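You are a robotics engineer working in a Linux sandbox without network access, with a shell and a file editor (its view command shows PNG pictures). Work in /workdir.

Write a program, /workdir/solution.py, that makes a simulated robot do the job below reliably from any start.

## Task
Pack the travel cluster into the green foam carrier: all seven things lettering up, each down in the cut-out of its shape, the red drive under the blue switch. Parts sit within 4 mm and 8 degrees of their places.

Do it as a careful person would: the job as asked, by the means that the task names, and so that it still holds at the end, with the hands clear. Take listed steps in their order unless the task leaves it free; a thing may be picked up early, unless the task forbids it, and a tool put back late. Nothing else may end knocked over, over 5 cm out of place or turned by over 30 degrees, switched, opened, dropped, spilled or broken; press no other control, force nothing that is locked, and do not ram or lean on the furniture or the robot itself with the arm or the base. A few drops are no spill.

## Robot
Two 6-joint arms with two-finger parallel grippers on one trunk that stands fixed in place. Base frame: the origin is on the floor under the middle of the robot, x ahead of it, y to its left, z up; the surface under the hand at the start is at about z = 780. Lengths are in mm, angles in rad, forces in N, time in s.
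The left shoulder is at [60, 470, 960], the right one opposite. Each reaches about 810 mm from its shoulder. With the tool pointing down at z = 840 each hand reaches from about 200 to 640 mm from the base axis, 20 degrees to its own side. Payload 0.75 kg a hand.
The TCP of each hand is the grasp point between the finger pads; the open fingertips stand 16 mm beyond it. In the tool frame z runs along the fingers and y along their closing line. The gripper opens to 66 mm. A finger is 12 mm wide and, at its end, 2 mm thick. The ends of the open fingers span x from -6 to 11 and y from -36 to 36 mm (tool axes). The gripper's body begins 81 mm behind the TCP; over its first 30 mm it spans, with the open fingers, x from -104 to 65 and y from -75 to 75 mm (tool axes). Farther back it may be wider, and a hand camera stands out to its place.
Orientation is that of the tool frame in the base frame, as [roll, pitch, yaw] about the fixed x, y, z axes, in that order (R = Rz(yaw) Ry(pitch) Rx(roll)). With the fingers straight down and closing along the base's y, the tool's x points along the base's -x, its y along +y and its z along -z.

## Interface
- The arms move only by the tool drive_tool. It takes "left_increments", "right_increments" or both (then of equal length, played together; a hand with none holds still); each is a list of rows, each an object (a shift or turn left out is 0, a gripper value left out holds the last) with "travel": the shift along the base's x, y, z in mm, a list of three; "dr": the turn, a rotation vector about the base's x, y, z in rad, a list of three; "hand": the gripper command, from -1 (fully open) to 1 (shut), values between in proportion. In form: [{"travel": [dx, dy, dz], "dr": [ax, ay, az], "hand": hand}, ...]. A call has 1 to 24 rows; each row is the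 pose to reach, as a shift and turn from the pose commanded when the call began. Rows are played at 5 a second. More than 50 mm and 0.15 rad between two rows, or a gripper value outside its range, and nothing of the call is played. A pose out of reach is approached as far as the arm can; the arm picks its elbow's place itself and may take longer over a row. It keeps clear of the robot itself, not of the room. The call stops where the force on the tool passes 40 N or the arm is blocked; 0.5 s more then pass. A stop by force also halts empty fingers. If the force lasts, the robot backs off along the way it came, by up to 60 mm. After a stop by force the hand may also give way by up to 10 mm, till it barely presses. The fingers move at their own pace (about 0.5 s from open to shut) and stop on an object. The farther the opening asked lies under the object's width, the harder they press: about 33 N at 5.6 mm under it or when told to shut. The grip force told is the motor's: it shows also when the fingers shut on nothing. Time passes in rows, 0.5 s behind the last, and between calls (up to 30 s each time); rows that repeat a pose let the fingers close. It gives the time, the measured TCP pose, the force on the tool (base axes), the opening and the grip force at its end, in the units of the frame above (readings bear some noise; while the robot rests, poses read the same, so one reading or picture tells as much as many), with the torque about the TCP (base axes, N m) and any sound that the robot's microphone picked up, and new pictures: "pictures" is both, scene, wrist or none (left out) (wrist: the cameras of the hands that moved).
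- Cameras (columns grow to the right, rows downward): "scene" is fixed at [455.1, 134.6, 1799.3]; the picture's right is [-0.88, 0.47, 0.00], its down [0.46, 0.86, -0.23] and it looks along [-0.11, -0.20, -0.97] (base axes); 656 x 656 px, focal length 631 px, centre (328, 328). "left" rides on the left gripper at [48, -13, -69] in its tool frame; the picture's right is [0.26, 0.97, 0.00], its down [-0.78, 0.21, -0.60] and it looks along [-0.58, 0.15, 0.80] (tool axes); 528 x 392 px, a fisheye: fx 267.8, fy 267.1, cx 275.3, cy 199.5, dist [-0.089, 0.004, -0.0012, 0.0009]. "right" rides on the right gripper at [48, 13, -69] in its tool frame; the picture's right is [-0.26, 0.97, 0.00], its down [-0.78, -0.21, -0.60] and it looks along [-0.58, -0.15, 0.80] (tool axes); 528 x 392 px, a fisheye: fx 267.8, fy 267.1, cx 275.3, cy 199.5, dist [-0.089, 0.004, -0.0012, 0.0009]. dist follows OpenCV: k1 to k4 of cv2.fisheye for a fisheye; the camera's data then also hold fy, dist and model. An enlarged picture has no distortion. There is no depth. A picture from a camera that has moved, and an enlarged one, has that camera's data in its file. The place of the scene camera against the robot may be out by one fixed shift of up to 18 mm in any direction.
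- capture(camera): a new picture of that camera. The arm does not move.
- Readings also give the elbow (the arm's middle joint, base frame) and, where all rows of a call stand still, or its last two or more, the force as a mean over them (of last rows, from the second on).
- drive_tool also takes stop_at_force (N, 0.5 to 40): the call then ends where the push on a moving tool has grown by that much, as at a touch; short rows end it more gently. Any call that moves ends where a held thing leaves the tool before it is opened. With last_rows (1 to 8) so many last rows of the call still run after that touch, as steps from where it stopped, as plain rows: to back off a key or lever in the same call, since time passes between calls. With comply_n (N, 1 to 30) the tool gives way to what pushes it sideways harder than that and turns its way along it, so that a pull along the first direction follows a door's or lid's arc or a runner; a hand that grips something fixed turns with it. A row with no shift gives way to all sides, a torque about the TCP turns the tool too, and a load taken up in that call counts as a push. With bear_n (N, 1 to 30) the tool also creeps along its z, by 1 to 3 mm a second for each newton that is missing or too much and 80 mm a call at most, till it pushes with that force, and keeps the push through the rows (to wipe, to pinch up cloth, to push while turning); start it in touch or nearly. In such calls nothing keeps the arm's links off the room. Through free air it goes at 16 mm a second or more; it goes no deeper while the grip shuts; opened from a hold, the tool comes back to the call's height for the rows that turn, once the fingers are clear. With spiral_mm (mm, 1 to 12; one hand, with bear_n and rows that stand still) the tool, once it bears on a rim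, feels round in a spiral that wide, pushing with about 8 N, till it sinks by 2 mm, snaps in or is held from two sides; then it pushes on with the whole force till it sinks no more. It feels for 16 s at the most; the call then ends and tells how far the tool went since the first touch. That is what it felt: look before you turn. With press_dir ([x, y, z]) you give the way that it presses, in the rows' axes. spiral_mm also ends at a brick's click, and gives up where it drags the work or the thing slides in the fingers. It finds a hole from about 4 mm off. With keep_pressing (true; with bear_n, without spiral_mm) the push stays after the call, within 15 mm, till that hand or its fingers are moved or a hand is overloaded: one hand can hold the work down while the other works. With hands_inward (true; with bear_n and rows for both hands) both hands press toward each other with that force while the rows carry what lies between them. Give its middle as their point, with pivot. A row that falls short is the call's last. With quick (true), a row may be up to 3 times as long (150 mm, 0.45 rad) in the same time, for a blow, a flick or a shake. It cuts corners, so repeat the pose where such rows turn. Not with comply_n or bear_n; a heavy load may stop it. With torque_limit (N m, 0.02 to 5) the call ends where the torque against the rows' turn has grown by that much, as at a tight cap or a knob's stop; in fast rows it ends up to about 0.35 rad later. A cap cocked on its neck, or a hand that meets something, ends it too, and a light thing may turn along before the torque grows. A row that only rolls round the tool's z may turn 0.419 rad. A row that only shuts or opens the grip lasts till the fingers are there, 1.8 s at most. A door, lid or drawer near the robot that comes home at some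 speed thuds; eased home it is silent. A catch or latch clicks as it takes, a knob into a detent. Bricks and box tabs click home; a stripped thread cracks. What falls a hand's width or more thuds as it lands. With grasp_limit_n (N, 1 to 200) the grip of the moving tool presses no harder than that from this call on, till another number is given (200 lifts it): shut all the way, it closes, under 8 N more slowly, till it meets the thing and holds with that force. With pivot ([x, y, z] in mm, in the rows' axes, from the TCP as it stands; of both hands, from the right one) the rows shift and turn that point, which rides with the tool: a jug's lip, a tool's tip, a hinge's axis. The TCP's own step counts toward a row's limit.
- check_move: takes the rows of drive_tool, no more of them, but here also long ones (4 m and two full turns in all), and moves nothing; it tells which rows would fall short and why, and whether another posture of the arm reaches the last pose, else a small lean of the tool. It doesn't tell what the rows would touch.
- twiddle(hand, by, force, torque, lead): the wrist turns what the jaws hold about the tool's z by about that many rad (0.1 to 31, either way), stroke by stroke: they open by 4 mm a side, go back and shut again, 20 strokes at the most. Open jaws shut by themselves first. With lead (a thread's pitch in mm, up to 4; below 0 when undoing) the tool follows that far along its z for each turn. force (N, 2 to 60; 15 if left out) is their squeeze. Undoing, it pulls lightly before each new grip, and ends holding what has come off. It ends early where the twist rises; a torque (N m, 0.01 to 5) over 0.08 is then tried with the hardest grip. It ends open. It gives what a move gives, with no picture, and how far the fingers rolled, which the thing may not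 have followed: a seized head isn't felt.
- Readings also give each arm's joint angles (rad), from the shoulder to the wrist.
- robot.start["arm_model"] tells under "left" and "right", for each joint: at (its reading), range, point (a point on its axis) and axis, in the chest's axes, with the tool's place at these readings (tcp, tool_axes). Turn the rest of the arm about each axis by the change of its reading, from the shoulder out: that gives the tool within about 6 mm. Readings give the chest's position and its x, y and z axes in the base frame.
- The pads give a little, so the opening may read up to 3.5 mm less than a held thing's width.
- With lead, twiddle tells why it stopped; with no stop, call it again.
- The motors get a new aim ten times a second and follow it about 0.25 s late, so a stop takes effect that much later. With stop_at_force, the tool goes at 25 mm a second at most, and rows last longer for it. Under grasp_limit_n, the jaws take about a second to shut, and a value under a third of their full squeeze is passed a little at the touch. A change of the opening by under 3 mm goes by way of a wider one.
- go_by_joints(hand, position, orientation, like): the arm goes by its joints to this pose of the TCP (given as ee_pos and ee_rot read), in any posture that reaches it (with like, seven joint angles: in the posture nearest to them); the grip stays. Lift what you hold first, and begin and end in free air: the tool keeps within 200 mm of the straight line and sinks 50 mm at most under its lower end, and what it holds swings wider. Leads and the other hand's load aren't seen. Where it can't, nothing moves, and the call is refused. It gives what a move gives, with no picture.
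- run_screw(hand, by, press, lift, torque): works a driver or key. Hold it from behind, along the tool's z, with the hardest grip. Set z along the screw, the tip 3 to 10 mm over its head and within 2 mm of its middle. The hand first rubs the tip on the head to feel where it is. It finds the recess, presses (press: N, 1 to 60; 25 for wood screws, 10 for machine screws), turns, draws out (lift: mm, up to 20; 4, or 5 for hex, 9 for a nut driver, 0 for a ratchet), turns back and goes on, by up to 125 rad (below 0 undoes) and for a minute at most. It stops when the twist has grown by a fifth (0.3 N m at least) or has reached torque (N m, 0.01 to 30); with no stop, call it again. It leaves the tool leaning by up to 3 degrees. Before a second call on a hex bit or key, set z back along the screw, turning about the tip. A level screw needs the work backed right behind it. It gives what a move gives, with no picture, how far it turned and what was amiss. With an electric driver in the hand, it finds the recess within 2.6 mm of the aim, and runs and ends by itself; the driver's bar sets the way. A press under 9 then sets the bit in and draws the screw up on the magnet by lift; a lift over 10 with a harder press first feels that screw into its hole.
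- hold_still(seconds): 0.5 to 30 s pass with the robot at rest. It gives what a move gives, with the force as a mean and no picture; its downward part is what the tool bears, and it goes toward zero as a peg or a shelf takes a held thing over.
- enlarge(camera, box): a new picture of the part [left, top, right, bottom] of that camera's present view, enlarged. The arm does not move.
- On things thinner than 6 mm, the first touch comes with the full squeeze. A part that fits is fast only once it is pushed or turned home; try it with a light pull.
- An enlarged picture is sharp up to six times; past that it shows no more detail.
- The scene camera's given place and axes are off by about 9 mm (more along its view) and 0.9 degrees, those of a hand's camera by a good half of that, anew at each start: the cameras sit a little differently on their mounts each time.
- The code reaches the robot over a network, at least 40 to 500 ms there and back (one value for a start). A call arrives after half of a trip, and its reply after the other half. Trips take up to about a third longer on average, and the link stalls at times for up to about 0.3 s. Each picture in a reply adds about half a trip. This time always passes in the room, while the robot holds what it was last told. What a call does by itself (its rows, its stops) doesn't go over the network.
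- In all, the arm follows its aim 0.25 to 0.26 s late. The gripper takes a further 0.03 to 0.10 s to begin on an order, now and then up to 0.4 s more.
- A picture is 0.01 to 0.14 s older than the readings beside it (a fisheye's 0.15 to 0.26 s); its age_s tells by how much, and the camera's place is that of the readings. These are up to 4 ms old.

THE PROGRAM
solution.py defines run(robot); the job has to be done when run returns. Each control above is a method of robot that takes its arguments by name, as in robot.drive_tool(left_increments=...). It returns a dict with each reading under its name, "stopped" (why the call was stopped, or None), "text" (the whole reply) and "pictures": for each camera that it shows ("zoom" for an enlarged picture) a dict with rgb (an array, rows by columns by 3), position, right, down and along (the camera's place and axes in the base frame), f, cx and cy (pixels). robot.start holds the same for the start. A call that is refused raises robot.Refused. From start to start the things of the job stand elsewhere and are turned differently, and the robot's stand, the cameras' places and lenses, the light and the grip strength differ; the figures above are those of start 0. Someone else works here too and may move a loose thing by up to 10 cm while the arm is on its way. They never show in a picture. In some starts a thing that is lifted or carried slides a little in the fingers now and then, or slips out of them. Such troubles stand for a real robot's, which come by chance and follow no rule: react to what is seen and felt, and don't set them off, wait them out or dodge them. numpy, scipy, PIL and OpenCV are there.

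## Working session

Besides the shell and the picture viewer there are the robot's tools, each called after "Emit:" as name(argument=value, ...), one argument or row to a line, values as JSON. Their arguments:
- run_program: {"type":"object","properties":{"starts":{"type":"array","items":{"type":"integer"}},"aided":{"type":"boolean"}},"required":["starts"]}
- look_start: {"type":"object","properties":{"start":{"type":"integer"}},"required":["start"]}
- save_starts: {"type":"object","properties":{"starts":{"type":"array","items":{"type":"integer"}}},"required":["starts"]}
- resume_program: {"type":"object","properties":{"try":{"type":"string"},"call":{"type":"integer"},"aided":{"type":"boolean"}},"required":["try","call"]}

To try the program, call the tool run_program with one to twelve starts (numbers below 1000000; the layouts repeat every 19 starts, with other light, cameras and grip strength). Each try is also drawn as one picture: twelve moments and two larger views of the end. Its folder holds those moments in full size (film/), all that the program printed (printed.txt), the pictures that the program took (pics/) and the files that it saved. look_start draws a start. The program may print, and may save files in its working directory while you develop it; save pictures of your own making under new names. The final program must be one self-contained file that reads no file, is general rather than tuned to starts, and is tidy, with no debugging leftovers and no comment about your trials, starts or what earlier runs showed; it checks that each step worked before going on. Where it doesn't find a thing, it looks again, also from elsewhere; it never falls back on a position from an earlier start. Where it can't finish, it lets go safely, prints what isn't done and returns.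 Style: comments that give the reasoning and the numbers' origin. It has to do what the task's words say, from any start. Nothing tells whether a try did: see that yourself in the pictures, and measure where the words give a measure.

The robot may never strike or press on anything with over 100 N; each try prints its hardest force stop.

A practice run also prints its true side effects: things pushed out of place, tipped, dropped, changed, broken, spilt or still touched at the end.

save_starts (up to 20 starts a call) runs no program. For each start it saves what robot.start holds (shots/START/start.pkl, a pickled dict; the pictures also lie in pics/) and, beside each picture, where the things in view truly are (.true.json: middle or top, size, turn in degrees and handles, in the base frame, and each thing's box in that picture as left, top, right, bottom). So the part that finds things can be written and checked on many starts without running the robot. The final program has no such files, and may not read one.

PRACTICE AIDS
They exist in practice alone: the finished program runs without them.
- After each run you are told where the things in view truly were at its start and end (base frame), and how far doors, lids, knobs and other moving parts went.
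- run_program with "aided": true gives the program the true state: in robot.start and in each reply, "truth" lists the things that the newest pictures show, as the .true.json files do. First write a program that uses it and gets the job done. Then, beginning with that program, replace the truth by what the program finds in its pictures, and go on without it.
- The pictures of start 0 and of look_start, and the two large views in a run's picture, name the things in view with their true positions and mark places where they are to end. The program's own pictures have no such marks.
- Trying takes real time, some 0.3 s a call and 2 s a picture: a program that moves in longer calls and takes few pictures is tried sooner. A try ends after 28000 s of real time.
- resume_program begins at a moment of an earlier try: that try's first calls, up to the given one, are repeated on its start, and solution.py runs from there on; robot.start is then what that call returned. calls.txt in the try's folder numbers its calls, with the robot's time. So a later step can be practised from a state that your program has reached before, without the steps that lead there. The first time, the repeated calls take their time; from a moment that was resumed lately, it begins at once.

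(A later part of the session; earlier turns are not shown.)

```bash
sed -n 1231,1580p /workdir/solution.py
```

```text
        Friction acts at the carrier's corners. As a lever of the whole friction force, the fingers
        bear 190 mm (measured) with an empty carrier, and 9 mm less for each thing in it."""
        corner = norm(CARRIER.size[:2]) / 2
        lever = halfway[:, :2, :2] @ apply(grip.tool, PAD)[:2]
        torque = corner ** 2 * shifts[:, 2] - lever[:, 0] * shifts[:, 1] + lever[:, 1] * shifts[:, 0]
        share = np.abs(torque) / (norm(shifts * [1, 1, corner]) + 1) / (190 - 9 * len(self.layout.packed))
        return 3 * share ** 4 + NEVER * (share > 1.1)

    def drags(self, shifts, spare=14):
        """For shifts (x, y, yaw) of the carrier: its ways as seven poses each, their costs and grips."""
        layout = self.layout
        steps = shifts[:, None] * np.linspace(0, 1, 7)[:, None]
        ways = pose(about(2, yaw_of(layout.carrier) + steps[..., 2]), layout.carrier[:3, 3] + steps * [1, 1, 0])
        costs, grips = np.full(len(ways), np.inf), np.full(len(ways), None)
        # The carrier trails the hand by up to 10 mm and 4 degrees, hence the 25 mm.
        free = keeps_off(gap_to(layout.clutter, CARRIER, ways), 25)
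        # Once a corner hangs over the table's edge, the carrier sags and catches there.
        free &= keeps_off(-layout.overhang(apply(ways, rounded_ring(*CARRIER.size[:2], 0, 0)[::5])), 15)
        for cost, grip in sorted(self.handles(), key=lambda handle: handle[0]):
            new = cost + self.twist_costs(grip, shifts, ways[:, 3])
            some = free & (new < np.minimum(costs, NEVER))
            tools = ways[some, ::2] @ grip.tool
            new[some] += reach_cost(grip.arm, tools[:, 1:], spare).max(1)
            new[some] += NEVER * grip.arm.rolls_round(tools[:, 0], tools[:, -1])
            for better in np.flatnonzero(some & (new < np.minimum(costs, NEVER))):
                costs[better], grips[better] = new[better], grip
        return ways, costs, grips

    @staticmethod
    def passes(ways, pieces):
        """Which ways of the carrier keep off these pieces."""
        return np.all([keeps_off(gap_to(apply(at, footprint(kind)), CARRIER, ways), 30) for kind, at in pieces]
                      + [np.ones(len(ways))], 0)

    def spots(self, kind, pieces):
        """Poses for a thing on the table, 20 mm clear of the pieces and the clutter."""
        layout = self.layout
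        yaws = np.arange(0, kind.period - 0.01, np.pi / 8)
        points = grid((450, 0), 560, 16, TABLE).reshape(-1, 3)
        points = points[layout.overhang(points[:, None]) < -25]
        poses = pose(about(2, np.repeat(yaws, len(points))), np.tile(points, (len(yaws), 1)))
        for piece in reversed(pieces):
            poses = poses[gap_to(apply(poses, footprint(kind)), *piece) > 20]
        outlines = apply(poses, footprint(kind))
        return poses[(layout.overhang(outlines) < -12) & (layout.clutter_gap(outlines) > 20)]

    def relay(self, piece, places, way=()):
        """(cost, step) of setting a thing down where a hand can go on with it, off the carrier's way."""
        kind, picks = piece.kind, self.pick_costs(piece, self.layout.neighbours(piece))
        pieces = self.layout.pieces(but=piece) + [carrier_piece(at) for at in way]
        spots = self.spots(kind, pieces)
        if len(way):
            spots = spots[keeps_off(gap_to(apply(spots, footprint(kind))[:, None], CARRIER, way), 38)]
        if not len(spots):
            return np.inf, None
        for near in (None, pieces):     # first by reach alone, then the best of those with the hand's room
            holds = self.grip_costs(kind, spots, near).min(-1)
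            costs = ((holds + picks.min(-1)).min((1, 2)) + (holds + places + self.lean_costs(kind)).min((1, 2))
                     + norm(spots[:, :2, 3] - piece.pose[:2, 3]) / 200)
            order = np.argsort(costs)[:120]
            spots, holds, costs = spots[order], holds[order], costs[order]
        return (costs[0] + SET_DOWN_COST * (1 + self.set_downs[kind] / 2),
                Carry(piece, self.grip(kind, picks + holds[0][..., None]), None, spots[0]))

    def pull(self, piece, others):
        """The step that slides a thing among others to where it can be lifted, or None."""
        (kind, at), best = piece, (NEVER, None)
        costs, tools, openings = (np.array(part) for part in zip(*slanted_grips(kind)))
        tools = kind.like_turns[:, None] @ tools
        for arm in self.arms:
            back = np.arctan2(*(arm.chain.shoulder - at[:3, 3])[1::-1])
            shifts = np.array([about(2, back + aside * DEG)[:, 0] * length
                               for aside in range(-75, 76, 15) for length in (40, 60, 80, 100, 120)])
            ways = np.array([[shifted(at, shift * share) for share in np.linspace(0, 1, 5)] for shift in shifts])
            outlines = apply(ways, footprint(kind))
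            gaps = np.min([gap_to(outlines, *other) for other in others] + [self.layout.clutter_gap(outlines)], 0)
            ends = (self.grip_costs(kind, ways[:, -1], others).min(-1) + LEAN_COSTS).min((1, 2)) + norm(shifts) / 30
            ends += NEVER * ~(keeps_off(gaps, 15) & keeps_off(-self.layout.overhang(outlines), 20))
            starts = costs + reach_cost(arm, at @ tools)
            for like, number in list(zip(*np.unravel_index(np.argsort(starts, None), starts.shape)))[:40]:
                grip = Grip(arm, tools[like, number], openings[number], kind.width, (kind, arm.side, like, number))
                hands = ways[:, ::2] @ grip.tool
                sums = (costs[number] + ends + 5 * self.setbacks[grip.name] + reach_cost(arm, hands).max(1)
                        + self.hand_room_cost(hands, grip.opening, others).max(1))
                if sums.min() < best[0]:
                    best = sums.min(), Drag(piece, grip, ways[sums.argmin(), -1])
        return best[1]

    def set_free(self, piece, ways, costs, grips):
        """For a thing that no hand can lift: a pull, or else the drag that makes room for one, or None."""
        layout = self.layout
        step = self.pull(piece, layout.pieces(but=piece))
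        wanted = step or self.pull(piece, layout.loose_but(piece))
        if step or not wanted:
            return step
        hand = apply(piece.pose @ wanted.grip.tool, hand_points(wanted.grip.opening))
        costs = np.where(self.passes(ways, layout.loose), costs - gap_to(hand, CARRIER, ways[:, -1]) / 2, np.inf)
        for way in np.argsort(costs)[:8]:
            if way and costs[way] < NEVER and self.pull(piece, layout.pieces(piece, ways[way, -1])):
                return Drag(None, grips[way], ways[way, -1])
        return None

    def low_costs(self, arm, tools, opening, pieces):
        """The costs of tool poses for a hand that may lean far, so that its whole length needs room."""
        costs = reach_cost(arm, tools) + reach_cost(arm, backed(tools, 75))
        for back in (0, 40, 80):
            costs[costs < NEVER] += self.hand_room_cost(backed(tools[costs < NEVER], back), opening, pieces)
        return costs

    def right(self, piece):
        """For a thing that is not lettering up: a quarter turn, or a move to where one can be made."""
        (kind, at), layout, best = piece, self.layout, (NEVER, None)
        opening, others = opening_for(kind.width), layout.pieces(but=piece)
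        for new, tools in ((kind.next, [turning_grip(kind)]), (kind, [grip_on(kind, lean) for lean in LEANS[::3]])):
            spots = (self.spots(new, others)[::5, None] @ new.like_turns).reshape(-1, 4, 4)
            if new is new.flat:
                onward = (self.grip_costs(new, spots).min(-1) + LEAN_COSTS).min((1, 2))
            else:     # a further move may come between, but a round thing on its rim cannot be held from above
                onward = np.min([self.low_costs(arm, spots @ turning_grip(new), opening_for(new.width), others)
                                 for arm in self.arms], 0)
                onward = onward + 2 * SET_DOWN_COST if new is kind else np.minimum(onward, NEVER if kind.round else 20)
            onward += norm(spots[:, :2, 3] - at[:2, 3]) / 100
            for arm, (number, tool) in itertools.product(self.arms, enumerate(tools)):
                name = (kind, arm.side, new is kind, number)
                picks = self.low_costs(arm, at @ kind.like_turns @ tool, opening, layout.neighbours(piece))
                if picks.min() < NEVER and len(spots):
                    ends = spots @ (tool if new is kind else inverse(kind.next_pose) @ tool)
                    costs = picks.min() + self.low_costs(arm, ends, opening, others) + onward + 5 * self.setbacks[name]
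                    grip = Grip(arm, kind.like_turns[picks.argmin()] @ tool, opening, kind.width, name)
                    spot = spots[costs.argmin()]
                    if costs.min() < best[0]:
                        best = costs.min(), Carry(piece, grip, None, spot) if new is kind else Turn(piece, grip, spot)
        return best[1]

    def option(self, piece, pocket, ways, shared):
        """How a piece gets into a pocket now, and what it would cost after each way of the carrier."""
        kind, places = piece.kind, self.place_costs(pocket, ways[:, -1])
        costs = self.pick_costs(piece, self.layout.neighbours(piece)) + places[0][..., None]
        cost, step = costs.min(), Carry(piece, self.grip(kind, costs), pocket, None)
        if cost > SET_DOWN_COST:
            cost, step = min((cost, step), self.relay(piece, places[0]), key=lambda pair: pair[0])
        picks = self.pick_costs(piece).min(-1)
        legs = picks.min(1)[:, None] + (places + self.lean_costs(kind)).min(2)[:, None]    # [way, arm, next arm]
        relayed = (legs + (1 - np.eye(2)) * np.where(shared, 3, NEVER)[:, None, None]).min((1, 2)) + SET_DOWN_COST
        in_way = ~self.passes(ways, [piece]) & ~self.layout.on_carrier(piece.pose)
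        later = np.where(in_way, relayed + 1, np.minimum((picks + places).min((1, 2)), relayed))
        if self.pick_costs(piece, self.layout.loose_but(piece)).min() < NEVER:
            later[0] = cost     # else it waits for a loose neighbour to go, which no drag helps with
        return Option(cost, step, later, in_way)

    def ready_piece(self, piece):
        """The step that a piece needs before it can be packed at all, or None."""
        kind = piece.kind
        step = None if kind is kind.flat else self.right(piece)
        if not step and kind.height == kind.flat.height and self.pick_costs(piece).min() >= NEVER:
            step = self.pull(piece, self.layout.pieces(but=piece))
        return step

    def carrier_ways(self):
        """The drags worth weighing, 20 mm and 15 degrees apart, as `drags` gives them. The first is to stay."""
        layout, marks = self.layout, np.arange(-160, 161, 20)
        shifts = np.array(sorted(itertools.product(marks[:11], marks, np.arange(-45, 46, 15) * DEG), key=norm))
        ways, costs, grips = self.drags(shifts)
        costs += DRAG_COST * 2 ** self.drags_in_row + norm(shifts * [1, 1, 120]) / 25
        costs += RETURN_COST * (layout.astray(ways[:, -1]) > 0.8)
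        costs[~self.passes(ways, [piece for piece in layout.loose if piece.kind is not piece.kind.flat])] = np.inf
        costs[0] = 0
        return [values[np.isfinite(costs)] for values in (ways, costs, grips)]

    def plans(self, ways, way_costs):
        """Plans that pack some things, drag once and pack the rest, the cheapest first.

        Each is (cost, number of the way, option by pocket, by pocket and way whether it comes first)."""
        layout, plans = self.layout, []
        # A thing can change hands only where the carrier leaves room in the reach of both.
        shared = self.spots(NODE, [])
        shared = shared[self.grip_costs(NODE, shared)[:, :, :4].min((2, 3)).max(1) < NEVER][::3]
        shared = gap_to(apply(shared, footprint(NODE)[::3]), CARRIER, ways[:, -1:]).max(1, initial=0) > 25
        options = {(number, pocket): self.option(piece, pocket, ways, shared)
                   for number, piece in enumerate(layout.loose) for pocket in POCKETS
                   if pocket.kind is piece.kind and pocket not in layout.packed}
        nodes = [pair for pair in options if pair[1].kind is NODE]     # they may go into either cut-out
        count = min(len({number for number, _ in nodes}), len({pocket for _, pocket in nodes}))
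        for some in itertools.combinations(nodes, count):
            if len(set(sum(some, ()))) < 2 * count:
                continue
            chosen = {pocket: option for (number, pocket), option in options.items()
                      if (number, pocket) in some or pocket.kind is not NODE}
            first = {pocket: one.cost < np.minimum(one.later + 1.5, NEVER) for pocket, one in chosen.items()}
            if SWITCH_POCKET in first and DRIVE_POCKET not in layout.packed:
                first[SWITCH_POCKET] &= first.get(DRIVE_POCKET, False)
            sums = way_costs + sum(np.where(first[pocket], one.cost, one.later) for pocket, one in chosen.items())
            plans += [(sums[way], way, chosen, first) for way in np.flatnonzero(sums <= sums[0])]
        return sorted(plans, key=lambda plan: plan[0])

    def next_step(self):
        """The first step of the cheapest plan that can be begun, or None. The switch waits for the drive."""
        layout = self.layout
        step = next(filter(None, map(self.ready_piece, layout.loose)), None)
        if step:
            return step
        ways, way_costs, grips = self.carrier_ways()
        for rank, (_, way, chosen, first) in enumerate(self.plans(ways, way_costs)):
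            ready = [option for pocket, option in chosen.items() if first[pocket][way]
                     and (pocket is not SWITCH_POCKET or DRIVE_POCKET in layout.packed)]
            if ready:
                return min(ready, key=lambda option: option.cost).step
            blockers = [(option.step.piece, pocket) for pocket, option in chosen.items() if option.in_way[way]]
            if way and not blockers:
                return Drag(None, grips[way], ways[way, -1])
            for piece, pocket in blockers if rank < 12 else []:
                places = np.minimum(self.place_costs(pocket, ways[way, -1:])[0], 20)     # a second drag may follow
                cost, step = self.relay(piece, places, ways[way])
                if cost < NEVER:
                    return step
        return next(filter(None, (self.set_free(piece, ways, way_costs, grips) for piece in layout.loose
                                  if self.pick_costs(piece, layout.neighbours(piece)).min() >= NEVER)), None)

    def way_home(self):
        """A drag that brings the carrier clearly nearer to where it stood, or None."""
        layout = self.layout
        whole = difference(layout.home, layout.carrier)[[0, 1, 5]]
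        asides = np.array(list(itertools.product(range(-60, 61, 20), repeat=2)))
        shifts = np.vstack([np.c_[whole[:2] * share + asides, np.full(len(asides), whole[2] * turned)]
                            for share in (1, 0.5) for turned in (1, 0.75, 0.5, 0.25, 0)])
        ways, costs, grips = self.drags(shifts, spare=0)     # it does no harm if this one ends short
        left = layout.astray(ways[:, -1])
        costs[~self.passes(ways, layout.loose) | (left > layout.astray(layout.carrier) - 0.15)] = np.inf
        best = np.argmin(costs + 15 * left)
        return Drag(None, grips[best], ways[best, -1]) if np.isfinite(costs[best]) else None


# ---------------------------------------------------------------- the job

GOOD = 0.62                              # a right fit's quality is 0.75 to 1, a wrong one's under 0.55
CLOSE = spread(1.5, 6.0, 1.2, 0.7)       # as near to a pose as the joints' slip lets a hand settle
INSET, HOOK_DEPTH = 4.5, 5.5             # of the low corner: each over twice the 2 mm that a hand errs
OVERRUN = -2.5                           # an aim this far into a wall makes the soft arm rest on it lightly
# The way into a cut-out, as the low corner's insets from the end wall and the side wall, and the
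# shares of the two tilts: corner in, to the end wall, long edge down, to the side wall.
STAGES = [((INSET, INSET), (1, 1)), ((OVERRUN, INSET), (1, 1)), ((-1.5, INSET), (0, 1)), ((-1, OVERRUN), (0, 1))]


def same_place(piece, other, within):
    return piece.kind.flat is other.kind.flat and norm((piece.pose - other.pose)[:2, 3]) < within


def by_lettering(view, piece, seen):
    """A piece as its lettering shows it to lie.

    If one on its end is laid down the wrong way, two more turns mend that, unless it has four like sides."""
    kind, flat = piece.kind, piece.kind.flat
    if kind is flat or kind is flat.blank:
        return Piece(flat if lettered(view, flat, seen) else flat.blank, piece.pose)
    if kind.length == kind.width and not lettered(view, flat, seen @ kind.flat_pose):
        return Piece(kind, piece.pose @ level(0, 0, 0, np.pi / 2))
    return piece


def bodies(pieces):
    return [apply(at, kind.hull) for kind, at in pieces]


class Job:
    """Makes the planner's steps, and keeps the layout true by looking."""

    def __init__(self, robot):
        self.robot, self.layout = robot, Layout()
        # The last two come of a picture or a layout that leaves a sum nothing to work on.
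        self.troubles = (Trouble, robot.Refused, ValueError, cv2.error)
        self.arms = [Arm(robot, side) for side in ("left", "right")]
        self.planner = Planner(self.arms, self.layout)
        self.scene_shift = np.zeros(3)     # the scene camera's true place less its given one
        self.sighted = []                  # loose pieces as a hand camera last saw them
        self.fallen = set()                # kinds that have left the fingers unplanned, and may lie on any face
        self.mistaken = []                 # those that a hand camera did not find at their places

    # ------------------------------------------------------------ looking

    def scene(self):
        """The scene camera's view, with both arms out of its way."""
        for arm in self.arms:
            arm.park()
        picture = self.robot.capture(camera="scene")["pictures"]["scene"]
        return View(picture, shifted(camera_pose(picture), self.scene_shift))

    def overlook(self, arm, point, height):
        """A hand camera's view of a point from a height, or from as near to it as the arm gets."""
        out = unit((point - arm.chain.shoulder) * [1, 1, 0])
        poses = [hand_pose(point + UP * height - back * out, np.arctan2(out[1], out[0]), lean * DEG)
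                 for back in range(0, 400, 20) for lean in (15, 0)]
        arm.travel(max(poses, key=lambda m: min(arm.slack(m), 30)), FULL_OPENING)
        return arm.look(empty=True)

    def calibrate(self):
        """Find the carrier. Its level top then tells how the scene camera and each hand err."""
        seen = best_fit(find_carrier(self.scene(), None, 350, spread(7, 15, 0.7, 4)) for _ in range(3))
        if seen.quality < GOOD:
            views = (self.overlook(arm, np.array([x, 0, FOAM_TOP]), 200) for x in (400, 550) for arm in self.arms)
            seen = best_fit(find_carrier(view, None, 350, spread(15, 10, 3, 6)) for view in views)
        if seen.quality < GOOD:
            raise Trouble("the carrier is not to be seen")
        rough, places = level(*seen.pose[:2, 3], FOAM_TOP, yaw_of(seen.pose)), []
        for arm in self.arms:
            for along, height in ((0, 150), (-80, 110), (80, 110)):
                view = self.overlook(arm, apply(rough, [along, 0, 0]), height)
                near = find_carrier(view, rough, 120, spread(15, 10, 3, 6))
                if near.quality > GOOD and near.count > 120:
                    places.append(arm.correct(near.pose, FOAM_TOP, yaw_of(rough))[:3, 3])
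                    break
            arm.park()
        place = np.mean(places, 0) if places else rough[:3, 3]
        self.scene_shift = place - seen.pose[:3, 3]
        self.layout.carrier, self.layout.edges = level(*place, yaw_of(rough)), find_table(self.scene())

    def pieces_in(self, view, kinds, middle, reach):
        """The loose things of some kinds in a view, the surest first."""
        layout, found = self.layout, []
        view = view.without(bodies(layout.packed_pieces(layout.carrier)))
        for kind in [shape for kind in kinds for shape in (kind.shapes if kind in self.fallen else [kind])]:
            for score, at in search_thing(view, kind, middle, reach, layout.edges)[:6]:
                doubt = spread(8, 2, 1, 8) if view.bend is None else spread(10, 8, 3, 12)
                if layout.on_carrier(at):     # it lies higher than the search took it to
                    at, doubt = view.at_height(at, FOAM_TOP - 6), spread(10, 8, 10, 12)
                near_arm = min(norm((at[:3, 3] - arm.chain.shoulder)[:2]) for arm in self.arms) < 790
                if near_arm and layout.overhang(at[None, :3, 3]) < (55 if view.bend is None else 110):
                    seen = best_fit(fit_thing(view, kind, start, doubt) for start in nudged(at, 8, 0)[:3])
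                    if seen.quality > 0.5 and score + seen.share > 1.15:
                        at = upright(kind, seen.pose)     # at a picture's rim, its distance may be 20 mm out
                        at = at if layout.on_carrier(at) else view.at_height(at, TABLE)
                        # Seen at a slant, a lying thing may have the outline of a standing one, but is likelier.
                        found.append((score + seen.share + 0.3 * (kind is kind.flat), Piece(kind, at)))
        found = [piece for _, piece in sorted(found, key=lambda pair: -pair[0])]
        return [piece for rank, piece in enumerate(found)
                if not any(same_place(piece, other, 35) for other in found[:rank])]

    def missing(self):
        """The kinds of the things that are neither packed nor found, with their counts."""
        wanted = Counter(pocket.kind for pocket in POCKETS if pocket not in self.layout.packed)
        return wanted - Counter(piece.kind.flat for piece in self.layout.loose)

    def add(self, piece):
        """Take a piece into the layout, unless none is missing or a surer one lies at that place."""
        taken = any(same_place(piece, other, 45) or gap_to(piece.pose[None, :3, 3], *other) < 8
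                    for other in self.layout.loose)
        if self.missing()[piece.kind.flat] and not taken:
            self.layout.loose.append(piece)
            return True
        return False
```

```bash
sed -n 1581,1960p /workdir/solution.py
```

```text
    def survey(self):
        """Where everything lies now; anything may have been moved since the last look."""
        layout, view = self.layout, self.scene()
        seen = find_carrier(view, layout.carrier, 250, spread(7, 4, 0.7, 4), layout.packed)
        if seen.quality > GOOD:
            layout.carrier = level(*seen.pose[:2, 3], FOAM_TOP, yaw_of(seen.pose))
            for pocket in [pocket for pocket in layout.packed if pocket is not DRIVE_POCKET]:
                top = apply(seen.pose @ pocket.floor, footprint(pocket.kind) * 0.7 + UP * pocket.kind.height)
                found, visible = view.from_above(view.shows(pocket.kind.colour), top[None])
                if found.sum() < 0.2 * visible.sum():
                    layout.packed.remove(pocket)
        layout.loose = []
        for piece in self.pieces_in(view, self.missing(), np.array([450, 0]), 620):
            if not any(same_place(piece, other, 12) for other in self.mistaken):
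                # A hand camera's sight is the better one, where both tell of the same place.
                self.add(next((other for other in self.sighted if same_place(piece, other, 35)), piece))
        for piece in self.sighted:
            self.add(piece)
        for (x, y), arm in itertools.product([(320, 130), (520, 130), (320, 400), (520, 400)], self.arms):
            if self.missing():
                point = np.array([x, y * np.sign(arm.chain.shoulder[1]), TABLE])
                close = self.overlook(arm, point, 210).without(bodies(layout.loose), 8)
                self.sighted += filter(self.add, self.pieces_in(close, self.missing(), point, 260))
                arm.park()
        if layout.home is None:
            layout.note_start()
        points = grid((500, 0), 600, 4, TABLE + 8)
        other, _ = view.without(bodies(layout.pieces()), 7).from_above(1 - view.shows("wood"), points)
        other = cv2.morphologyEx(np.uint8(other > 0.6), cv2.MORPH_OPEN, np.ones((3, 3)))    # less the grain
        points = points[::2, ::2][other[::2, ::2] > 0]
        layout.clutter = points[beyond(points, layout.edges) < -12]

    def see_piece(self, arm, kind, at, close):
        """A thing's pose as the hand's camera sees it. If it doesn't lie as expected, a new plan is due."""
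        view, layout = arm.look(empty=True), self.layout
        on_carrier = layout.on_carrier(at)
        if on_carrier:
            seen = best_fit(fit_thing(view, kind, start, spread(7, 8, 10, 10), self.rim_height(kind))
                            for start in nudged(at, 9, 12))
        else:
            doubt = spread(5, 5, 3, 5) if close else spread(11, 9, 3, 12)
            seen = best_fit(fit_thing(view, kind, start, doubt) for start in nudged(at, 8, 0)[:3])
        found = [] if seen.quality > 0.8 else self.pieces_in(view, [kind.flat], at[:3, 3], 140)
        found += [Piece(kind, upright(kind, seen.pose))] if seen.quality > GOOD else []
        if not found:
            self.mistaken.append(Piece(kind, at))
            raise Trouble(f"the {kind.name} is no longer where it was")
        lie, found = min(found, key=lambda piece: norm((piece.pose - at)[:2, 3]))
        lie, found = by_lettering(view, Piece(lie, like(lie, found, at)), seen.pose if seen.quality > 0.8 else found)
        if lie is not kind or norm((found - at)[:2, 3]) > 22 or abs(wrap(yaw_of(found) - yaw_of(at))) > 15 * DEG:
            self.sighted.append(Piece(lie, found if on_carrier else raised(found, TABLE - found[2, 3])))
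            raise Trouble(f"the {kind.name} lies otherwise than was planned for")
        # A hand that leans far may be 8 degrees off its reading, and has little room for that.
        return seen.pose if kind is not kind.flat and seen.quality > 0.8 and not on_carrier else found

    @staticmethod
    def rim_height(kind):
        return FOAM_TOP + (DRIVE_POCKET.rim[2, 3] if kind is DRIVE else 0)

    def see_carrier(self, arm, view, close, others=()):
        """Renew the carrier's pose, and what is known of the arm's errors, if the view tells them."""
        layout = self.layout
        view = view.without(bodies(others))
        if close:
            seen = best_fit(fit_carrier(view, layout.carrier, spread(by, 3, 1, 1.5), layout.packed) for by in (3, 7))
        else:
            seen = find_carrier(view, layout.carrier, 130, spread(10, 8, 3, 5), layout.packed)
        good = seen.quality > GOOD and tilt_of(seen.pose) < 8 * DEG
        if good:
            layout.carrier = arm.correct(seen.pose, FOAM_TOP)
        elif not close:
            raise Trouble("the carrier is no longer where it was")
        return layout.carrier

    def see_load(self, arm, view, sunk_to=-np.inf):
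        """Renew the held thing's pose in the fingers, where it may have slid. Tells if it was seen."""
        if not arm.holds:
            raise Trouble(f"the {arm.load.name} has slipped out")
        # In the shade of a cut-out the outline is unsure, so a pose is kept while the lettering stays put.
        still = np.sum(lettering(view, arm.load, arm.pose @ arm.held) * arm.mark) > 0.85
        if still and (sunk_to > TABLE or arm.sure > 0.95):
            return True
        seen = best_fit(fit_thing(view, arm.load, start, spread(3.5, 4, 5, 4), sunk_to)
                        for start in nudged(arm.pose @ arm.held, 8, 12)[:1 if still else None])
        if seen.quality > (arm.sure if still else GOOD):
            arm.held, arm.sure = inverse(arm.pose) @ seen.pose, seen.quality
            arm.mark = lettering(view, arm.load, seen.pose)
        return still or seen.quality > GOOD

    def watch(self, arm, close=True, sunk_to=-np.inf):
        """Look at the held thing and the carrier in one picture; gives the thing in the carrier's frame."""
        view = arm.look()
        self.see_load(arm, view, sunk_to)
        self.see_carrier(arm, view, close, [Piece(arm.load, arm.pose @ arm.held)])
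        return inverse(self.layout.carrier) @ arm.pose @ arm.held

    def check_seat(self, arm, pocket):
        """Count a thing as packed only if it is seen down in its cut-out."""
        layout, kind, view = self.layout, pocket.kind, arm.look()
        if pocket in layout.packed:
            layout.packed.remove(pocket)
        seat = layout.carrier @ pocket.floor
        seen = best_fit(fit_thing(view, kind, start, spread(4, 7, 7, 4), self.rim_height(kind))
                        for start in nudged(raised(seat, 2), 8, 12))
        if seen.quality < 0.45:
            raise Trouble(f"the {kind.name} is not to be seen in its cut-out")
        in_tool = inverse(arm.pose) @ seen.pose
        seat = self.see_carrier(arm, view, True, [Piece(kind, seen.pose)]) @ pocket.floor
        off = inverse(seat) @ arm.pose @ in_tool
        # With one edge on the rim, the middle stands half the cut-out's depth too high.
        if apply(off, footprint(kind))[:, 2].max() > 8 or norm(off[:2, 3]) > 12:
            self.sighted.append(Piece(kind, upright(kind, seat @ off)))
            raise Trouble(f"the {kind.name} is not down in its cut-out")
        if seen.quality > GOOD and not lettered(view, kind, seen.pose):
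            self.sighted.append(Piece(kind.blank, upright(kind, seat @ off)))
            raise Trouble(f"the {kind.name} is not lettering up")
        layout.packed.append(pocket)

    # ------------------------------------------------------------ moving things

    def take_hold(self, grip, at, see, lowest=-np.inf):
        """Shut the fingers on something; see(at, close) gives its pose from a new picture."""
        arm = grip.arm

        def tool():
            return raised(at @ grip.tool, max(0, lowest - apply(at @ grip.tool, hand_points(grip.opening))[:, 2].min()))

        arm.travel(backed(tool(), 75), grip.opening)
        at = see(at, False)
        arm.go(backed(tool(), 26), step=15)
        at = see(at, True)
        arm.settle(backed(tool(), 26), spread(2.5, 7, 2, 2), 2)
        arm.go(tool(), step=8)
        if abs(arm.miss(tool())[2]) > 2.5:
            arm.go(tool(), step=4, touching=arm.miss(tool())[2] < 0)
        if arm.miss(tool())[2] < -4.5 or norm(arm.miss(tool())[:2]) > 8:
            raise Trouble("a finger has met something on its way down")
        in_tool = inverse(arm.pose) @ at
        arm.grip(0)
        if arm.opening < grip.width - 5:
            raise Trouble("the fingers have shut on nothing")
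        return in_tool

    def take(self, piece, grip):
        """Take hold of a loose piece; gives its pose in the tool frame."""
        arm, kind, lowest = grip.arm, piece.kind, -np.inf
        self.sighted = [other for other in self.sighted if not same_place(piece, other, 45)]
        if self.layout.on_carrier(piece.pose):
            lowest = self.rim_height(kind) + 1
            grip = grip._replace(opening=min(grip.opening, kind.width + 10))
        return self.take_hold(grip, piece.pose, lambda at, close: self.see_piece(arm, kind, at, close), lowest)

    def lift(self, piece, grip):
        """Raise a piece a little and look at it. One that is held by under 4.5 mm is put back."""
        arm = grip.arm
        arm.held, arm.load, arm.held_width, arm.mark = self.take(piece, grip), piece.kind, grip.width, 0.0
        lay = arm.pose @ arm.held
        arm.go(raised(arm.pose, 22), step=10)
        seen = self.see_load(arm, arm.look())
        bite = piece.kind.height - apply(inverse(arm.held), PAD)[2]
        if not seen or bite < 4.5 or abs(arm.opening - piece.kind.width) > 5:
            lowest = [apply(at, piece.kind.hull)[:, 2].min() for at in (lay, arm.pose @ arm.held)]
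            arm.go(raised(arm.pose, lowest[0] - lowest[1] - 2), step=6, touching=True)
            arm.let_go(10)
            self.fallen.add(piece.kind.flat)
            raise Trouble(f"the {piece.kind.name} doesn't sit well in the fingers")

    def set_down(self, arm, spots):
        """Set the held thing down on the first of these spots that the hand gets to with ease."""
        kind, layout = arm.load, self.layout
        poses = (spots[:, None] @ kind.like_turns).reshape(-1, 4, 4)
        tools = poses @ inverse(arm.held)
        costs = reach_cost(arm, tools) + np.repeat(np.arange(len(spots)), len(kind.like_turns)) / 100
        costs += np.abs(arm.chain.solve(tools)[:, 5] - arm.angles[5]) / 3
        some = np.argsort(costs)[:200]
        costs = costs[some] + self.planner.low_costs(arm, tools[some], arm.held_width + 12, layout.pieces())
        spot = poses[some[costs.argmin()]]
        arm.travel(raised(spot @ inverse(arm.held), 25))
        self.see_load(arm, arm.look())
        arm.settle(raised(spot @ inverse(arm.held), 25), spread(4, 8, 2, 4), 2)
        arm.go(raised(spot @ inverse(arm.held), -4), step=8, touching=True)
        self.sighted.append(Piece(kind, spot))
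        self.keep_over([Piece(kind, spot)] + layout.loose)
        arm.let_go(12)

    def keep_over(self, pieces):
        """Things on their ends stand higher than the hands' usual way."""
        for arm in self.arms:
            arm.travel_height = max([TRAVEL_HEIGHT] + [TABLE + kind.height + 35 for kind, _ in pieces])

    def way_in(self, arm, pocket, tried):
        """The turn in the cut-out and the corner to lead with that suit the arm and the neighbours."""
        kind, layout, ways = pocket.kind, self.layout, []
        others = [piece for piece in layout.packed_pieces(layout.carrier) if piece.kind is not DRIVE]
        for rim, corner in itertools.product(pocket.rim @ kind.like_turns, low_corners(kind)):
            tools = layout.carrier @ rim @ np.array([hooked(kind, corner, *stage) for stage in (
                (INSET, -55, 1), (OVERRUN, HOOK_DEPTH, 1), (0, 10, 0))]) @ inverse(arm.held)
            points = apply(tools, hand_points(kind.width))
            cost = (room_cost(points, others).max()
                    + room_cost(points[:, -len(BODY):] - UP * 8, [carrier_piece(layout.carrier)]).max()
                    + max(35 - arm.slack(tools).min(), 0) / 3 + NEVER * (arm.slack(tools).min() < 3)
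                    + abs(arm.chain.solve(tools[0])[5] - arm.angles[5]) / 2
                    + tilt_of(tools[1] @ np.diag([1, -1, -1, 1])) / (15 * DEG) + 3 * tried.count(tuple(corner)))
            ways.append((cost, rim, corner))
        cost, rim, corner = min(ways, key=lambda way: way[0])
        if cost >= NEVER:
            raise Trouble(f"the {arm.side} arm does not get to the cut-out of the {kind.name}")
        tried.append(tuple(corner))
        return rim, corner

    def insert(self, arm, pocket, rim, corner):
        """Hook a corner in, slide it to the walls and lower the rest. Tells if all edges are in."""
        kind, height = pocket.kind, self.rim_height(pocket.kind)
        half = kind.size[:2] / 2

        def tool(inset, depth, share=1.0):
            return self.layout.carrier @ rim @ hooked(kind, corner, inset, depth, share) @ inverse(arm.held)

        arm.travel(tool(INSET, height - FOAM_TOP - 42))
        self.watch(arm, close=False)
        arm.go(tool(INSET, -9), step=12)
        self.watch(arm)
        arm.settle(tool(INSET, -9), CLOSE, 3)
        depth = HOOK_DEPTH
        for insets, share in STAGES[:1] + STAGES[3:] if kind.round else STAGES:
            at_wall = (np.array(insets) < 0) & (corner != 0)
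            for _ in range(3):
                arm.go(tool(insets, depth, share), step=4, touching=True)
                low = apply(inverse(rim) @ self.watch(arm, sunk_to=height), np.r_[corner * half, 0])
                gaps = half + CLEARANCE - corner * low[:2]
                if low[2] > -2 and gaps.min() < -1:     # it is up on the rim
                    return False
                if low[2] > -3.5:     # the shoulder's friction holds it high
                    depth = min(depth + 2, 10)
                if low[2] < -2.5 and (gaps < 1.5 + HOOK_DEPTH * hook_tilts(kind) / 2)[at_wall].all():
                    break
        # The drive goes in less far, as the fingers have to follow it into the narrow notch.
        depth = 7 if kind is DRIVE else 11
        arm.go(tool((-1, -2), depth, (0, 0.6)), tool(-1, depth, 0), step=4, touching=True)
        for _ in range(2):
            under = apply(inverse(rim) @ self.watch(arm, sunk_to=height), footprint(kind))[:, 2]
            if under.max() < -1 and under.mean() < -3:
                return True
            arm.go(tool(-1, depth, 0), step=3, touching=True)
        return False

    def pack(self, arm, pocket):
        """The fingers open only once the thing is seen within its cut-out; it sinks the rest by itself."""
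        tried = []
        while not self.insert(arm, pocket, *self.way_in(arm, pocket, tried)):
            arm.go(raised(arm.pose, 20), step=8)
            if len(tried) == 3:
                raise Trouble(f"the {pocket.kind.name} does not go into its cut-out")
        arm.let_go(6 if pocket is DRIVE_POCKET else 10)
        self.check_seat(arm, pocket)

    def carry(self, step):
        """Make a Carry or a Turn."""
        arm, kind = step.grip.arm, step.piece.kind
        self.lift(step.piece, step.grip)
        self.layout.loose = self.layout.loose_but(step.piece)
        if isinstance(step, Turn):
            arm.held = arm.held @ step.grip.tool @ inverse(turning_grip(kind)) @ kind.next_pose
            arm.load, arm.mark = kind.next, 0.0
            self.fallen.add(kind.flat)
            self.set_down(arm, step.spot[None])
        elif step.pocket:
            self.pack(arm, step.pocket)
        else:
            self.planner.set_downs[kind] += 1
            self.set_down(arm, step.spot[None])

    def drag(self, piece, grip, goal):
        """Slide a loose piece, or the carrier, along the table."""
        arm, layout = grip.arm, self.layout
        planned = piece.pose if piece else layout.carrier

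        def see(_, close):
            if norm((self.see_carrier(arm, arm.look(empty=True), close) - planned)[:2, 3]) > 25:
                raise Trouble("the carrier lies elsewhere than was planned for")
            return layout.carrier

        held = self.take(piece, grip) if piece else self.take_hold(grip, planned, see)
        # The way was planned among things as the scene camera saw them, so it is kept as a shift.
        begin, step = arm.pose @ held, difference(goal, planned)
        way = [pose(about(2, step[5] * share) @ begin[:3, :3], begin[:3, 3] + step[:3] * share * [1, 1, 0])
               for share in np.linspace(0, 1, 7)[1:]]
        arm.haul(arm.pose, *[at @ inverse(held) for at in way if arm.slack(at @ inverse(held)) > 0])
        end = arm.pose @ held
        arm.let_go(FULL_OPENING if piece else 10)
        if not piece:
            layout.carrier = level(*end[:2, 3], FOAM_TOP, yaw_of(end))
            off = difference(self.see_carrier(arm, arm.look(empty=True), False), way[-1])
            if grip.name[0] in layout.packed:
                self.check_seat(arm, grip.name[0])
            if norm(off[:2]) > 25 or abs(off[5]) > 12 * DEG:
                raise Trouble("the carrier has not followed the hand")

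    def recover(self, arm):
        """After a trouble: set down what is still held, and get the hand clear."""
        for _ in range(3):
            try:
                if arm.holds:
                    spots = self.planner.spots(arm.load, self.layout.pieces())
                    self.set_down(arm, spots[np.argsort(norm(spots[:, :2, 3] - arm.pose[:2, 3]))])
                elif arm.load or arm.pose[2, 3] < arm.travel_height:
                    arm.let_go(8)
                return arm.park()
            except self.troubles as trouble:
                print("while clearing the hand:", trouble)

    def attempt(self, step):
        """Make a step. If it fails, the hand is cleared and the planner learns to prefer another grip."""
        arm = step.grip.arm
        self.planner.drags_in_row = self.planner.drags_in_row + 1 if step.piece is None else 0
        self.keep_over(self.layout.loose)
        try:
            if isinstance(step, Drag):
                self.drag(*step)
            else:
                self.carry(step)
            arm.park()
        except self.troubles as trouble:
            print(trouble)
            self.planner.setbacks[step.grip.name] += 1
            if arm.load:
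                self.fallen.add(arm.load.flat)
            self.recover(arm)

    def work(self):
        """One step after each survey, so that every plan starts from what is really there."""
        layout, idle = self.layout, 0
        self.calibrate()
        for _ in range(40):     # seven things, with room for set-downs, drags and slips
            self.survey()
            step = self.planner.next_step() if layout.loose else None
            if step is not None:
                self.attempt(step)
            elif len(layout.packed) < len(POCKETS) and idle < 3:
                # Nothing can be done as things seem to lie: by turns, doubt the scene camera and the hands'.
                self.mistaken = [] if idle % 2 else self.mistaken + layout.loose
                self.sighted, self.planner.drags_in_row, idle = [], 0, idle + 1
            else:
                return

    def put_carrier_back(self):
        """Slide the carrier back till it is well within 5 cm and 30 degrees of where it stood."""
        for _ in range(4):
            step = self.planner.way_home() if self.layout.astray(self.layout.carrier) > 0.8 else None
            if step is None:
                return
            self.attempt(step)
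            self.survey()


def run(robot):
    job = Job(robot)
    layout = job.layout
    try:
        job.work()
        job.put_carrier_back()
    except job.troubles as trouble:
        print(trouble)
        for arm in job.arms:
            job.recover(arm)
    left = [pocket.kind.name for pocket in POCKETS if pocket not in layout.packed]
    print("Not packed: " + ", ".join(left) if left else "All seven things are packed.")
    if layout.home is not None and layout.astray(layout.carrier) > 1:
        print("The carrier is not back where it stood.")
```

Emit:
run_program(
  starts=[113,114,115,116,155,118,119,120,121,122],
)

```text
start 113: the program ran to its end; ended at 423 s after 231 calls; force stops 0; side effects: none; picture: runs/030_start113/film.png
truly, at the start (base frame, mm): green foam carrier middle [441.0, -62.0, 797.0], turned -2.0 degrees; red pocket drive middle [314.0, -248.0, 788.0], turned -42.0 degrees; blue pocket switch middle [444.0, 232.0, 791.0], turned 74.0 degrees; white slim node middle [448.0, 114.0, 791.0], turned -42.0 degrees; white slim node middle [524.0, -313.0, 791.0], turned -55.0 degrees; orange battery middle [354.0, -387.0, 792.0], turned -155.0 degrees; black charger middle [601.0, -310.0, 794.0], turned -86.0 degrees; yellow puck aerial middle [460.0, -520.0, 791.0], turned -94.0 degrees; foam wedge middle [556.0, -413.0, 789.0], turned -90.0 degrees
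truly, at the end (base frame, mm): green foam carrier middle [440.0, -64.0, 797.0], turned -2.0 degrees; red pocket drive middle [461.0, -40.0, 793.0], turned -2.0 degrees; blue pocket switch middle [462.0, -42.0, 813.0], turned -2.0 degrees; white slim node middle [308.0, -59.0, 814.0], turned 88.0 degrees; white slim node middle [370.0, -62.0, 814.0], turned -92.0 degrees; orange battery middle [457.0, -116.0, 813.0], turned 178.0 degrees; black charger middle [558.0, -106.0, 811.0], turned -92.0 degrees; yellow puck aerial middle [561.0, -35.0, 813.0], turned 147.0 degrees
truly, parts that move: charge level button slides from 0 (shut) to 1 (open) mm: -0 at the start, -0 to -0 on the way, -0 at the end
All seven things are packed.

start 114: the program ran to its end; ended at 592 s after 291 calls; force stops 0; side effects: none; picture: runs/030_start114/film.png
truly, at the start (base frame, mm): green foam carrier middle [469.0, 111.0, 797.0], turned -2.0 degrees; red pocket drive middle [340.0, -190.0, 788.0], turned -48.0 degrees; blue pocket switch middle [460.0, 279.0, 791.0], turned -14.0 degrees; white slim node middle [304.0, 297.0, 791.0], turned 165.0 degrees; white slim node middle [500.0, -141.0, 791.0], turned -161.0 degrees; orange battery middle [467.0, -384.0, 792.0], turned -35.0 degrees; black charger middle [337.0, -331.0, 794.0], turned -118.0 degrees; yellow puck aerial middle [398.0, -53.0, 791.0], turned 153.0 degrees; foam wedge middle [556.0, -313.0, 789.0], turned -90.0 degrees; thin foam sliver middle [620.0, -365.0, 781.0], turned -90.0 degrees
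truly, at the end (base frame, mm): green foam carrier middle [466.0, 107.0, 797.0], turned -2.0 degrees; blue pocket switch middle [488.0, 131.0, 813.0], turned -2.0 degrees; white slim node middle [395.0, 109.0, 814.0], turned -92.0 degrees; white slim node middle [336.0, 111.0, 814.0], turned -92.0 degrees; orange battery middle [482.0, 56.0, 813.0], turned -2.0 degrees; black charger middle [583.0, 64.0, 811.0], turned -2.0 degrees; yellow puck aerial middle [587.0, 135.0, 813.0], turned 178.0 degrees
truly, parts that move: charge level button slides from 0 (shut) to 1 (open) mm: -0 at the start, -0 to -0 on the way, -0 at the end
the white node lies otherwise than was planned for
All seven things are packed.

start 115: the program ran to its end; ended at 544 s after 284 calls; force stops 0; side effects: none; picture: runs/030_start115/film.png
truly, at the start (base frame, mm): green foam carrier middle [474.0, 112.0, 797.0], turned 10.0 degrees; red pocket drive middle [453.0, -266.0, 788.0], turned 117.0 degrees; blue pocket switch middle [556.0, 319.0, 791.0], turned -101.0 degrees; white slim node middle [336.0, 320.0, 791.0], turned 17.0 degrees; white slim node middle [407.0, -62.0, 791.0], turned -102.0 degrees; orange battery middle [300.0, -65.0, 792.0], turned 45.0 degrees; black charger middle [471.0, -415.0, 794.0], turned -59.0 degrees; yellow puck aerial middle [533.0, -108.0, 791.0], turned 3.0 degrees
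truly, at the end (base frame, mm): green foam carrier middle [452.0, 114.0, 797.0], turned 11.0 degrees; blue pocket switch middle [466.0, 142.0, 813.0], turned -169.0 degrees; white slim node middle [383.0, 100.0, 814.0], turned -80.0 degrees; white slim node middle [322.0, 90.0, 814.0], turned -80.0 degrees; orange battery middle [480.0, 69.0, 813.0], turned -169.0 degrees; black charger middle [576.0, 100.0, 811.0], turned 12.0 degrees; yellow puck aerial middle [564.0, 169.0, 813.0], turned -100.0 degrees
truly, parts that move: charge level button slides from 0 (shut) to 1 (open) mm: -0 at the start, -0 to -0 on the way, -0 at the end
the orange battery lies otherwise than was planned for
All seven things are packed.

start 116: the program ran to its end; ended at 2095 s after 1191 calls; force stops 0; side effects: none; picture: runs/030_start116/film.png
truly, at the start (base frame, mm): green foam carrier middle [457.0, 109.0, 797.0], turned 1.0 degrees; red pocket drive middle [354.0, -248.0, 788.0], turned -90.0 degrees; blue pocket switch middle [481.0, 328.0, 791.0], turned 15.0 degrees; white slim node middle [337.0, 308.0, 791.0], turned -56.0 degrees; white slim node middle [320.0, -132.0, 791.0], turned 159.0 degrees; orange battery middle [432.0, -341.0, 792.0], turned -20.0 degrees; black charger middle [457.0, -49.0, 794.0], turned 25.0 degrees; yellow puck aerial middle [579.0, -130.0, 791.0], turned -20.0 degrees; foam wedge middle [556.0, -313.0, 789.0], turned -90.0 degrees
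truly, at the end (base frame, mm): green foam carrier middle [446.0, 128.0, 797.0], turned 2.0 degrees; blue pocket switch middle [465.0, 151.0, 813.0], turned 2.0 degrees; white slim node middle [375.0, 125.0, 814.0], turned -88.0 degrees; white slim node middle [315.0, 122.0, 814.0], turned 92.0 degrees; orange battery middle [467.0, 79.0, 813.0], turned 3.0 degrees; black charger middle [568.0, 96.0, 811.0], turned 92.0 degrees; yellow puck aerial middle [579.0, -130.0, 791.0], turned -20.0 degrees
truly, parts that move: charge level button slides from 0 (shut) to 1 (open) mm: -0 at the start, -0 to -0 on the way, -0 at the end
the orange battery is no longer where it was
the orange battery is no longer where it was
Not packed: yellow aerial

start 155: the program ran to its end; ended at 471 s after 258 calls; force stops 0; side effects: none; picture: runs/030_start155/film.png
truly, at the start (base frame, mm): green foam carrier middle [415.0, -45.0, 797.0], turned -90.0 degrees; red pocket drive middle [290.0, -171.0, 788.0], turned 81.0 degrees; blue pocket switch middle [500.0, 222.0, 791.0], turned 2.0 degrees; white slim node middle [329.0, 229.0, 791.0], turned 90.0 degrees; white slim node middle [530.0, -295.0, 791.0], turned -1.0 degrees; orange battery middle [357.0, -500.0, 792.0], turned -160.0 degrees; black charger middle [582.0, -116.0, 794.0], turned 119.0 degrees; yellow puck aerial middle [373.0, -371.0, 791.0], turned 141.0 degrees; foam wedge middle [556.0, -413.0, 789.0], turned -90.0 degrees
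truly, at the end (base frame, mm): green foam carrier middle [398.0, -33.0, 797.0], turned -78.0 degrees; blue pocket switch middle [424.0, -46.0, 813.0], turned -78.0 degrees; white slim node middle [370.0, 94.0, 814.0], turned 12.0 degrees; white slim node middle [383.0, 36.0, 814.0], turned -168.0 degrees; orange battery middle [352.0, -64.0, 813.0], turned -79.0 degrees; black charger middle [385.0, -158.0, 811.0], turned 102.0 degrees; yellow puck aerial middle [455.0, -143.0, 813.0], turned 176.0 degrees
truly, parts that move: charge level button slides from 0 (shut) to 1 (open) mm: -0 at the start, -0 to -0 on the way, -0 at the end
All seven things are packed.

start 118: the program ran to its end; ended at 570 s after 306 calls; force stops 0; side effects: none; picture: runs/030_start118/film.png
truly, at the start (base frame, mm): green foam carrier middle [579.0, 94.0, 797.0], turned 67.0 degrees; red pocket drive middle [361.0, -218.0, 788.0], turned -56.0 degrees; blue pocket switch middle [473.0, 386.0, 791.0], turned -27.0 degrees; white slim node middle [344.0, 289.0, 791.0], turned -8.0 degrees; white slim node middle [580.0, -171.0, 791.0], turned 77.0 degrees; orange battery middle [473.0, -276.0, 792.0], turned 137.0 degrees; black charger middle [461.0, -383.0, 794.0], turned 1.0 degrees; yellow puck aerial middle [371.0, 21.0, 791.0], turned 86.0 degrees; foam wedge middle [606.0, -263.0, 789.0], turned -90.0 degrees
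truly, at the end (base frame, mm): green foam carrier middle [566.0, 78.0, 797.0], turned 68.0 degrees; blue pocket switch middle [553.0, 106.0, 813.0], turned -112.0 degrees; white slim node middle [539.0, 12.0, 814.0], turned -22.0 degrees; white slim node middle [516.0, -45.0, 814.0], turned -22.0 degrees; orange battery middle [619.0, 79.0, 813.0], turned 68.0 degrees; black charger middle [644.0, 176.0, 811.0], turned 68.0 degrees; yellow puck aerial middle [578.0, 202.0, 813.0], turned 161.0 degrees
truly, parts that move: charge level button slides from 0 (shut) to 1 (open) mm: -0 at the start, -0 to -0 on the way, -0 at the end
the white node lies otherwise than was planned for
All seven things are packed.

start 119: the program ran to its end; ended at 701 s after 325 calls; force stops 0; side effects: none; picture: runs/030_start119/film.png
truly, at the start (base frame, mm): green foam carrier middle [489.0, 34.0, 797.0], turned 166.0 degrees; red pocket drive middle [434.0, -290.0, 788.0], turned -174.0 degrees; blue pocket switch middle [483.0, 348.0, 791.0], turned -75.0 degrees; white slim node middle [421.0, 228.0, 791.0], turned -142.0 degrees; white slim node middle [330.0, -171.0, 791.0], turned -80.0 degrees; orange battery middle [262.0, -135.0, 792.0], turned 76.0 degrees; black charger middle [328.0, -260.0, 794.0], turned -98.0 degrees; yellow puck aerial middle [403.0, -376.0, 791.0], turned 68.0 degrees; foam wedge middle [556.0, -263.0, 789.0], turned -90.0 degrees; thin foam sliver middle [620.0, -315.0, 781.0], turned -90.0 degrees
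truly, at the end (base frame, mm): green foam carrier middle [487.0, 36.0, 797.0], turned 163.0 degrees; blue pocket switch middle [460.0, 18.0, 813.0], turned -17.0 degrees; white slim node middle [611.0, -3.0, 814.0], turned -107.0 degrees; white slim node middle [553.0, 15.0, 814.0], turned 73.0 degrees; orange battery middle [483.0, 90.0, 813.0], turned 164.0 degrees; black charger middle [383.0, 106.0, 811.0], turned -107.0 degrees; yellow puck aerial middle [362.0, 38.0, 813.0], turned 119.0 degrees
truly, parts that move: charge level button slides from 0 (shut) to 1 (open) mm: -0 at the start, -0 to -0 on the way, -0 at the end
the yellow aerial lies otherwise than was planned for
the right arm was stopped: stopped in row 3 (right hand): the held thing left the tool; the commanded pose is now the measured one
the right arm was stopped: stopped in row 7 (right hand): the held thing left the tool; the commanded pose is now the measured one
All seven things are packed.

start 120: the program ran to its end; ended at 466 s after 249 calls; force stops 0; side effects: none; picture: runs/030_start120/film.png
truly, at the start (base frame, mm): green foam carrier middle [440.0, 234.0, 797.0], turned -179.0 degrees; red pocket drive middle [308.0, 65.0, 788.0], turned -118.0 degrees; blue pocket switch middle [443.0, 395.0, 791.0], turned -131.0 degrees; white slim node middle [294.0, 404.0, 791.0], turned 122.0 degrees; white slim node middle [350.0, -45.0, 791.0], turned 108.0 degrees; orange battery middle [466.0, 69.0, 792.0], turned 25.0 degrees; black charger middle [447.0, -223.0, 794.0], turned 35.0 degrees; yellow puck aerial middle [313.0, -362.0, 791.0], turned 43.0 degrees; foam wedge middle [556.0, -263.0, 789.0], turned -90.0 degrees; router lead usb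 plug middle [715.0, -90.0, 784.0], turned 37.0 degrees
truly, at the end (base frame, mm): green foam carrier middle [443.0, 233.0, 797.0], turned -178.0 degrees; blue pocket switch middle [424.0, 208.0, 813.0], turned -178.0 degrees; white slim node middle [515.0, 234.0, 814.0], turned 92.0 degrees; white slim node middle [573.0, 238.0, 814.0], turned 92.0 degrees; orange battery middle [423.0, 282.0, 813.0], turned 2.0 degrees; black charger middle [321.0, 267.0, 811.0], turned 92.0 degrees; yellow puck aerial middle [325.0, 195.0, 813.0], turned 45.0 degrees
truly, parts that move: charge level button slides from 0 (shut) to 1 (open) mm: -0 at the start, -0 to -0 on the way, -0 at the end
All seven things are packed.

start 121: the program ran to its end; ended at 652 s after 337 calls; force stops 0; side effects: none; picture: runs/030_start121/film.png
truly, at the start (base frame, mm): green foam carrier middle [527.0, 67.0, 797.0], turned -34.0 degrees; red pocket drive middle [389.0, -188.0, 788.0], turned 67.0 degrees; blue pocket switch middle [512.0, 312.0, 791.0], turned 106.0 degrees; white slim node middle [377.0, 308.0, 791.0], turned 105.0 degrees; white slim node middle [554.0, -194.0, 791.0], turned -20.0 degrees; orange battery middle [438.0, -402.0, 792.0], turned -55.0 degrees; black charger middle [348.0, -362.0, 794.0], turned 41.0 degrees; yellow puck aerial middle [305.0, -187.0, 791.0], turned 161.0 degrees; foam wedge middle [556.0, -313.0, 789.0], turned -90.0 degrees
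truly, at the end (base frame, mm): green foam carrier middle [539.0, 79.0, 797.0], turned -48.0 degrees; blue pocket switch middle [572.0, 80.0, 813.0], turned 132.0 degrees; white slim node middle [490.0, 132.0, 814.0], turned 42.0 degrees; white slim node middle [451.0, 177.0, 814.0], turned 42.0 degrees; orange battery middle [514.0, 31.0, 813.0], turned 132.0 degrees; black charger middle [590.0, -35.0, 811.0], turned 42.0 degrees; yellow puck aerial middle [644.0, 12.0, 813.0], turned 11.0 degrees
truly, parts that move: charge level button slides from 0 (shut) to 1 (open) mm: -0 at the start, -0 to -0 on the way, -0 at the end
the orange battery lies otherwise than was planned for
the red drive is not down in its cut-out
the left arm was stopped: stopped in row 4 (left hand): the held thing left the tool; the commanded pose is now the measured one
All seven things are packed.

start 122: the program ran to its end; ended at 728 s after 335 calls; force stops 0; side effects: none; picture: runs/030_start122/film.png
truly, at the start (base frame, mm): green foam carrier middle [469.0, 61.0, 797.0], turned 164.0 degrees; red pocket drive middle [404.0, -173.0, 788.0], turned -70.0 degrees; blue pocket switch middle [457.0, 276.0, 791.0], turned 94.0 degrees; white slim node middle [348.0, 305.0, 791.0], turned -176.0 degrees; white slim node middle [295.0, -118.0, 791.0], turned 149.0 degrees; orange battery middle [351.0, -373.0, 792.0], turned -172.0 degrees; black charger middle [479.0, -176.0, 794.0], turned 11.0 degrees; yellow puck aerial middle [531.0, -263.0, 791.0], turned 80.0 degrees
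truly, at the end (base frame, mm): green foam carrier middle [477.0, 85.0, 797.0], turned 179.0 degrees; blue pocket switch middle [458.0, 61.0, 813.0], turned 180.0 degrees; white slim node middle [548.0, 85.0, 814.0], turned -91.0 degrees; white slim node middle [609.0, 83.0, 814.0], turned 89.0 degrees; orange battery middle [459.0, 134.0, 813.0], turned 179.0 degrees; black charger middle [357.0, 125.0, 811.0], turned -92.0 degrees; yellow puck aerial middle [357.0, 53.0, 813.0], turned 70.0 degrees
truly, parts that move: charge level button slides from 0 (shut) to 1 (open) mm: -0 at the start, -0 to -0 on the way, -0 at the end
the orange battery lies otherwise than was planned for
All seven things are packed.
```

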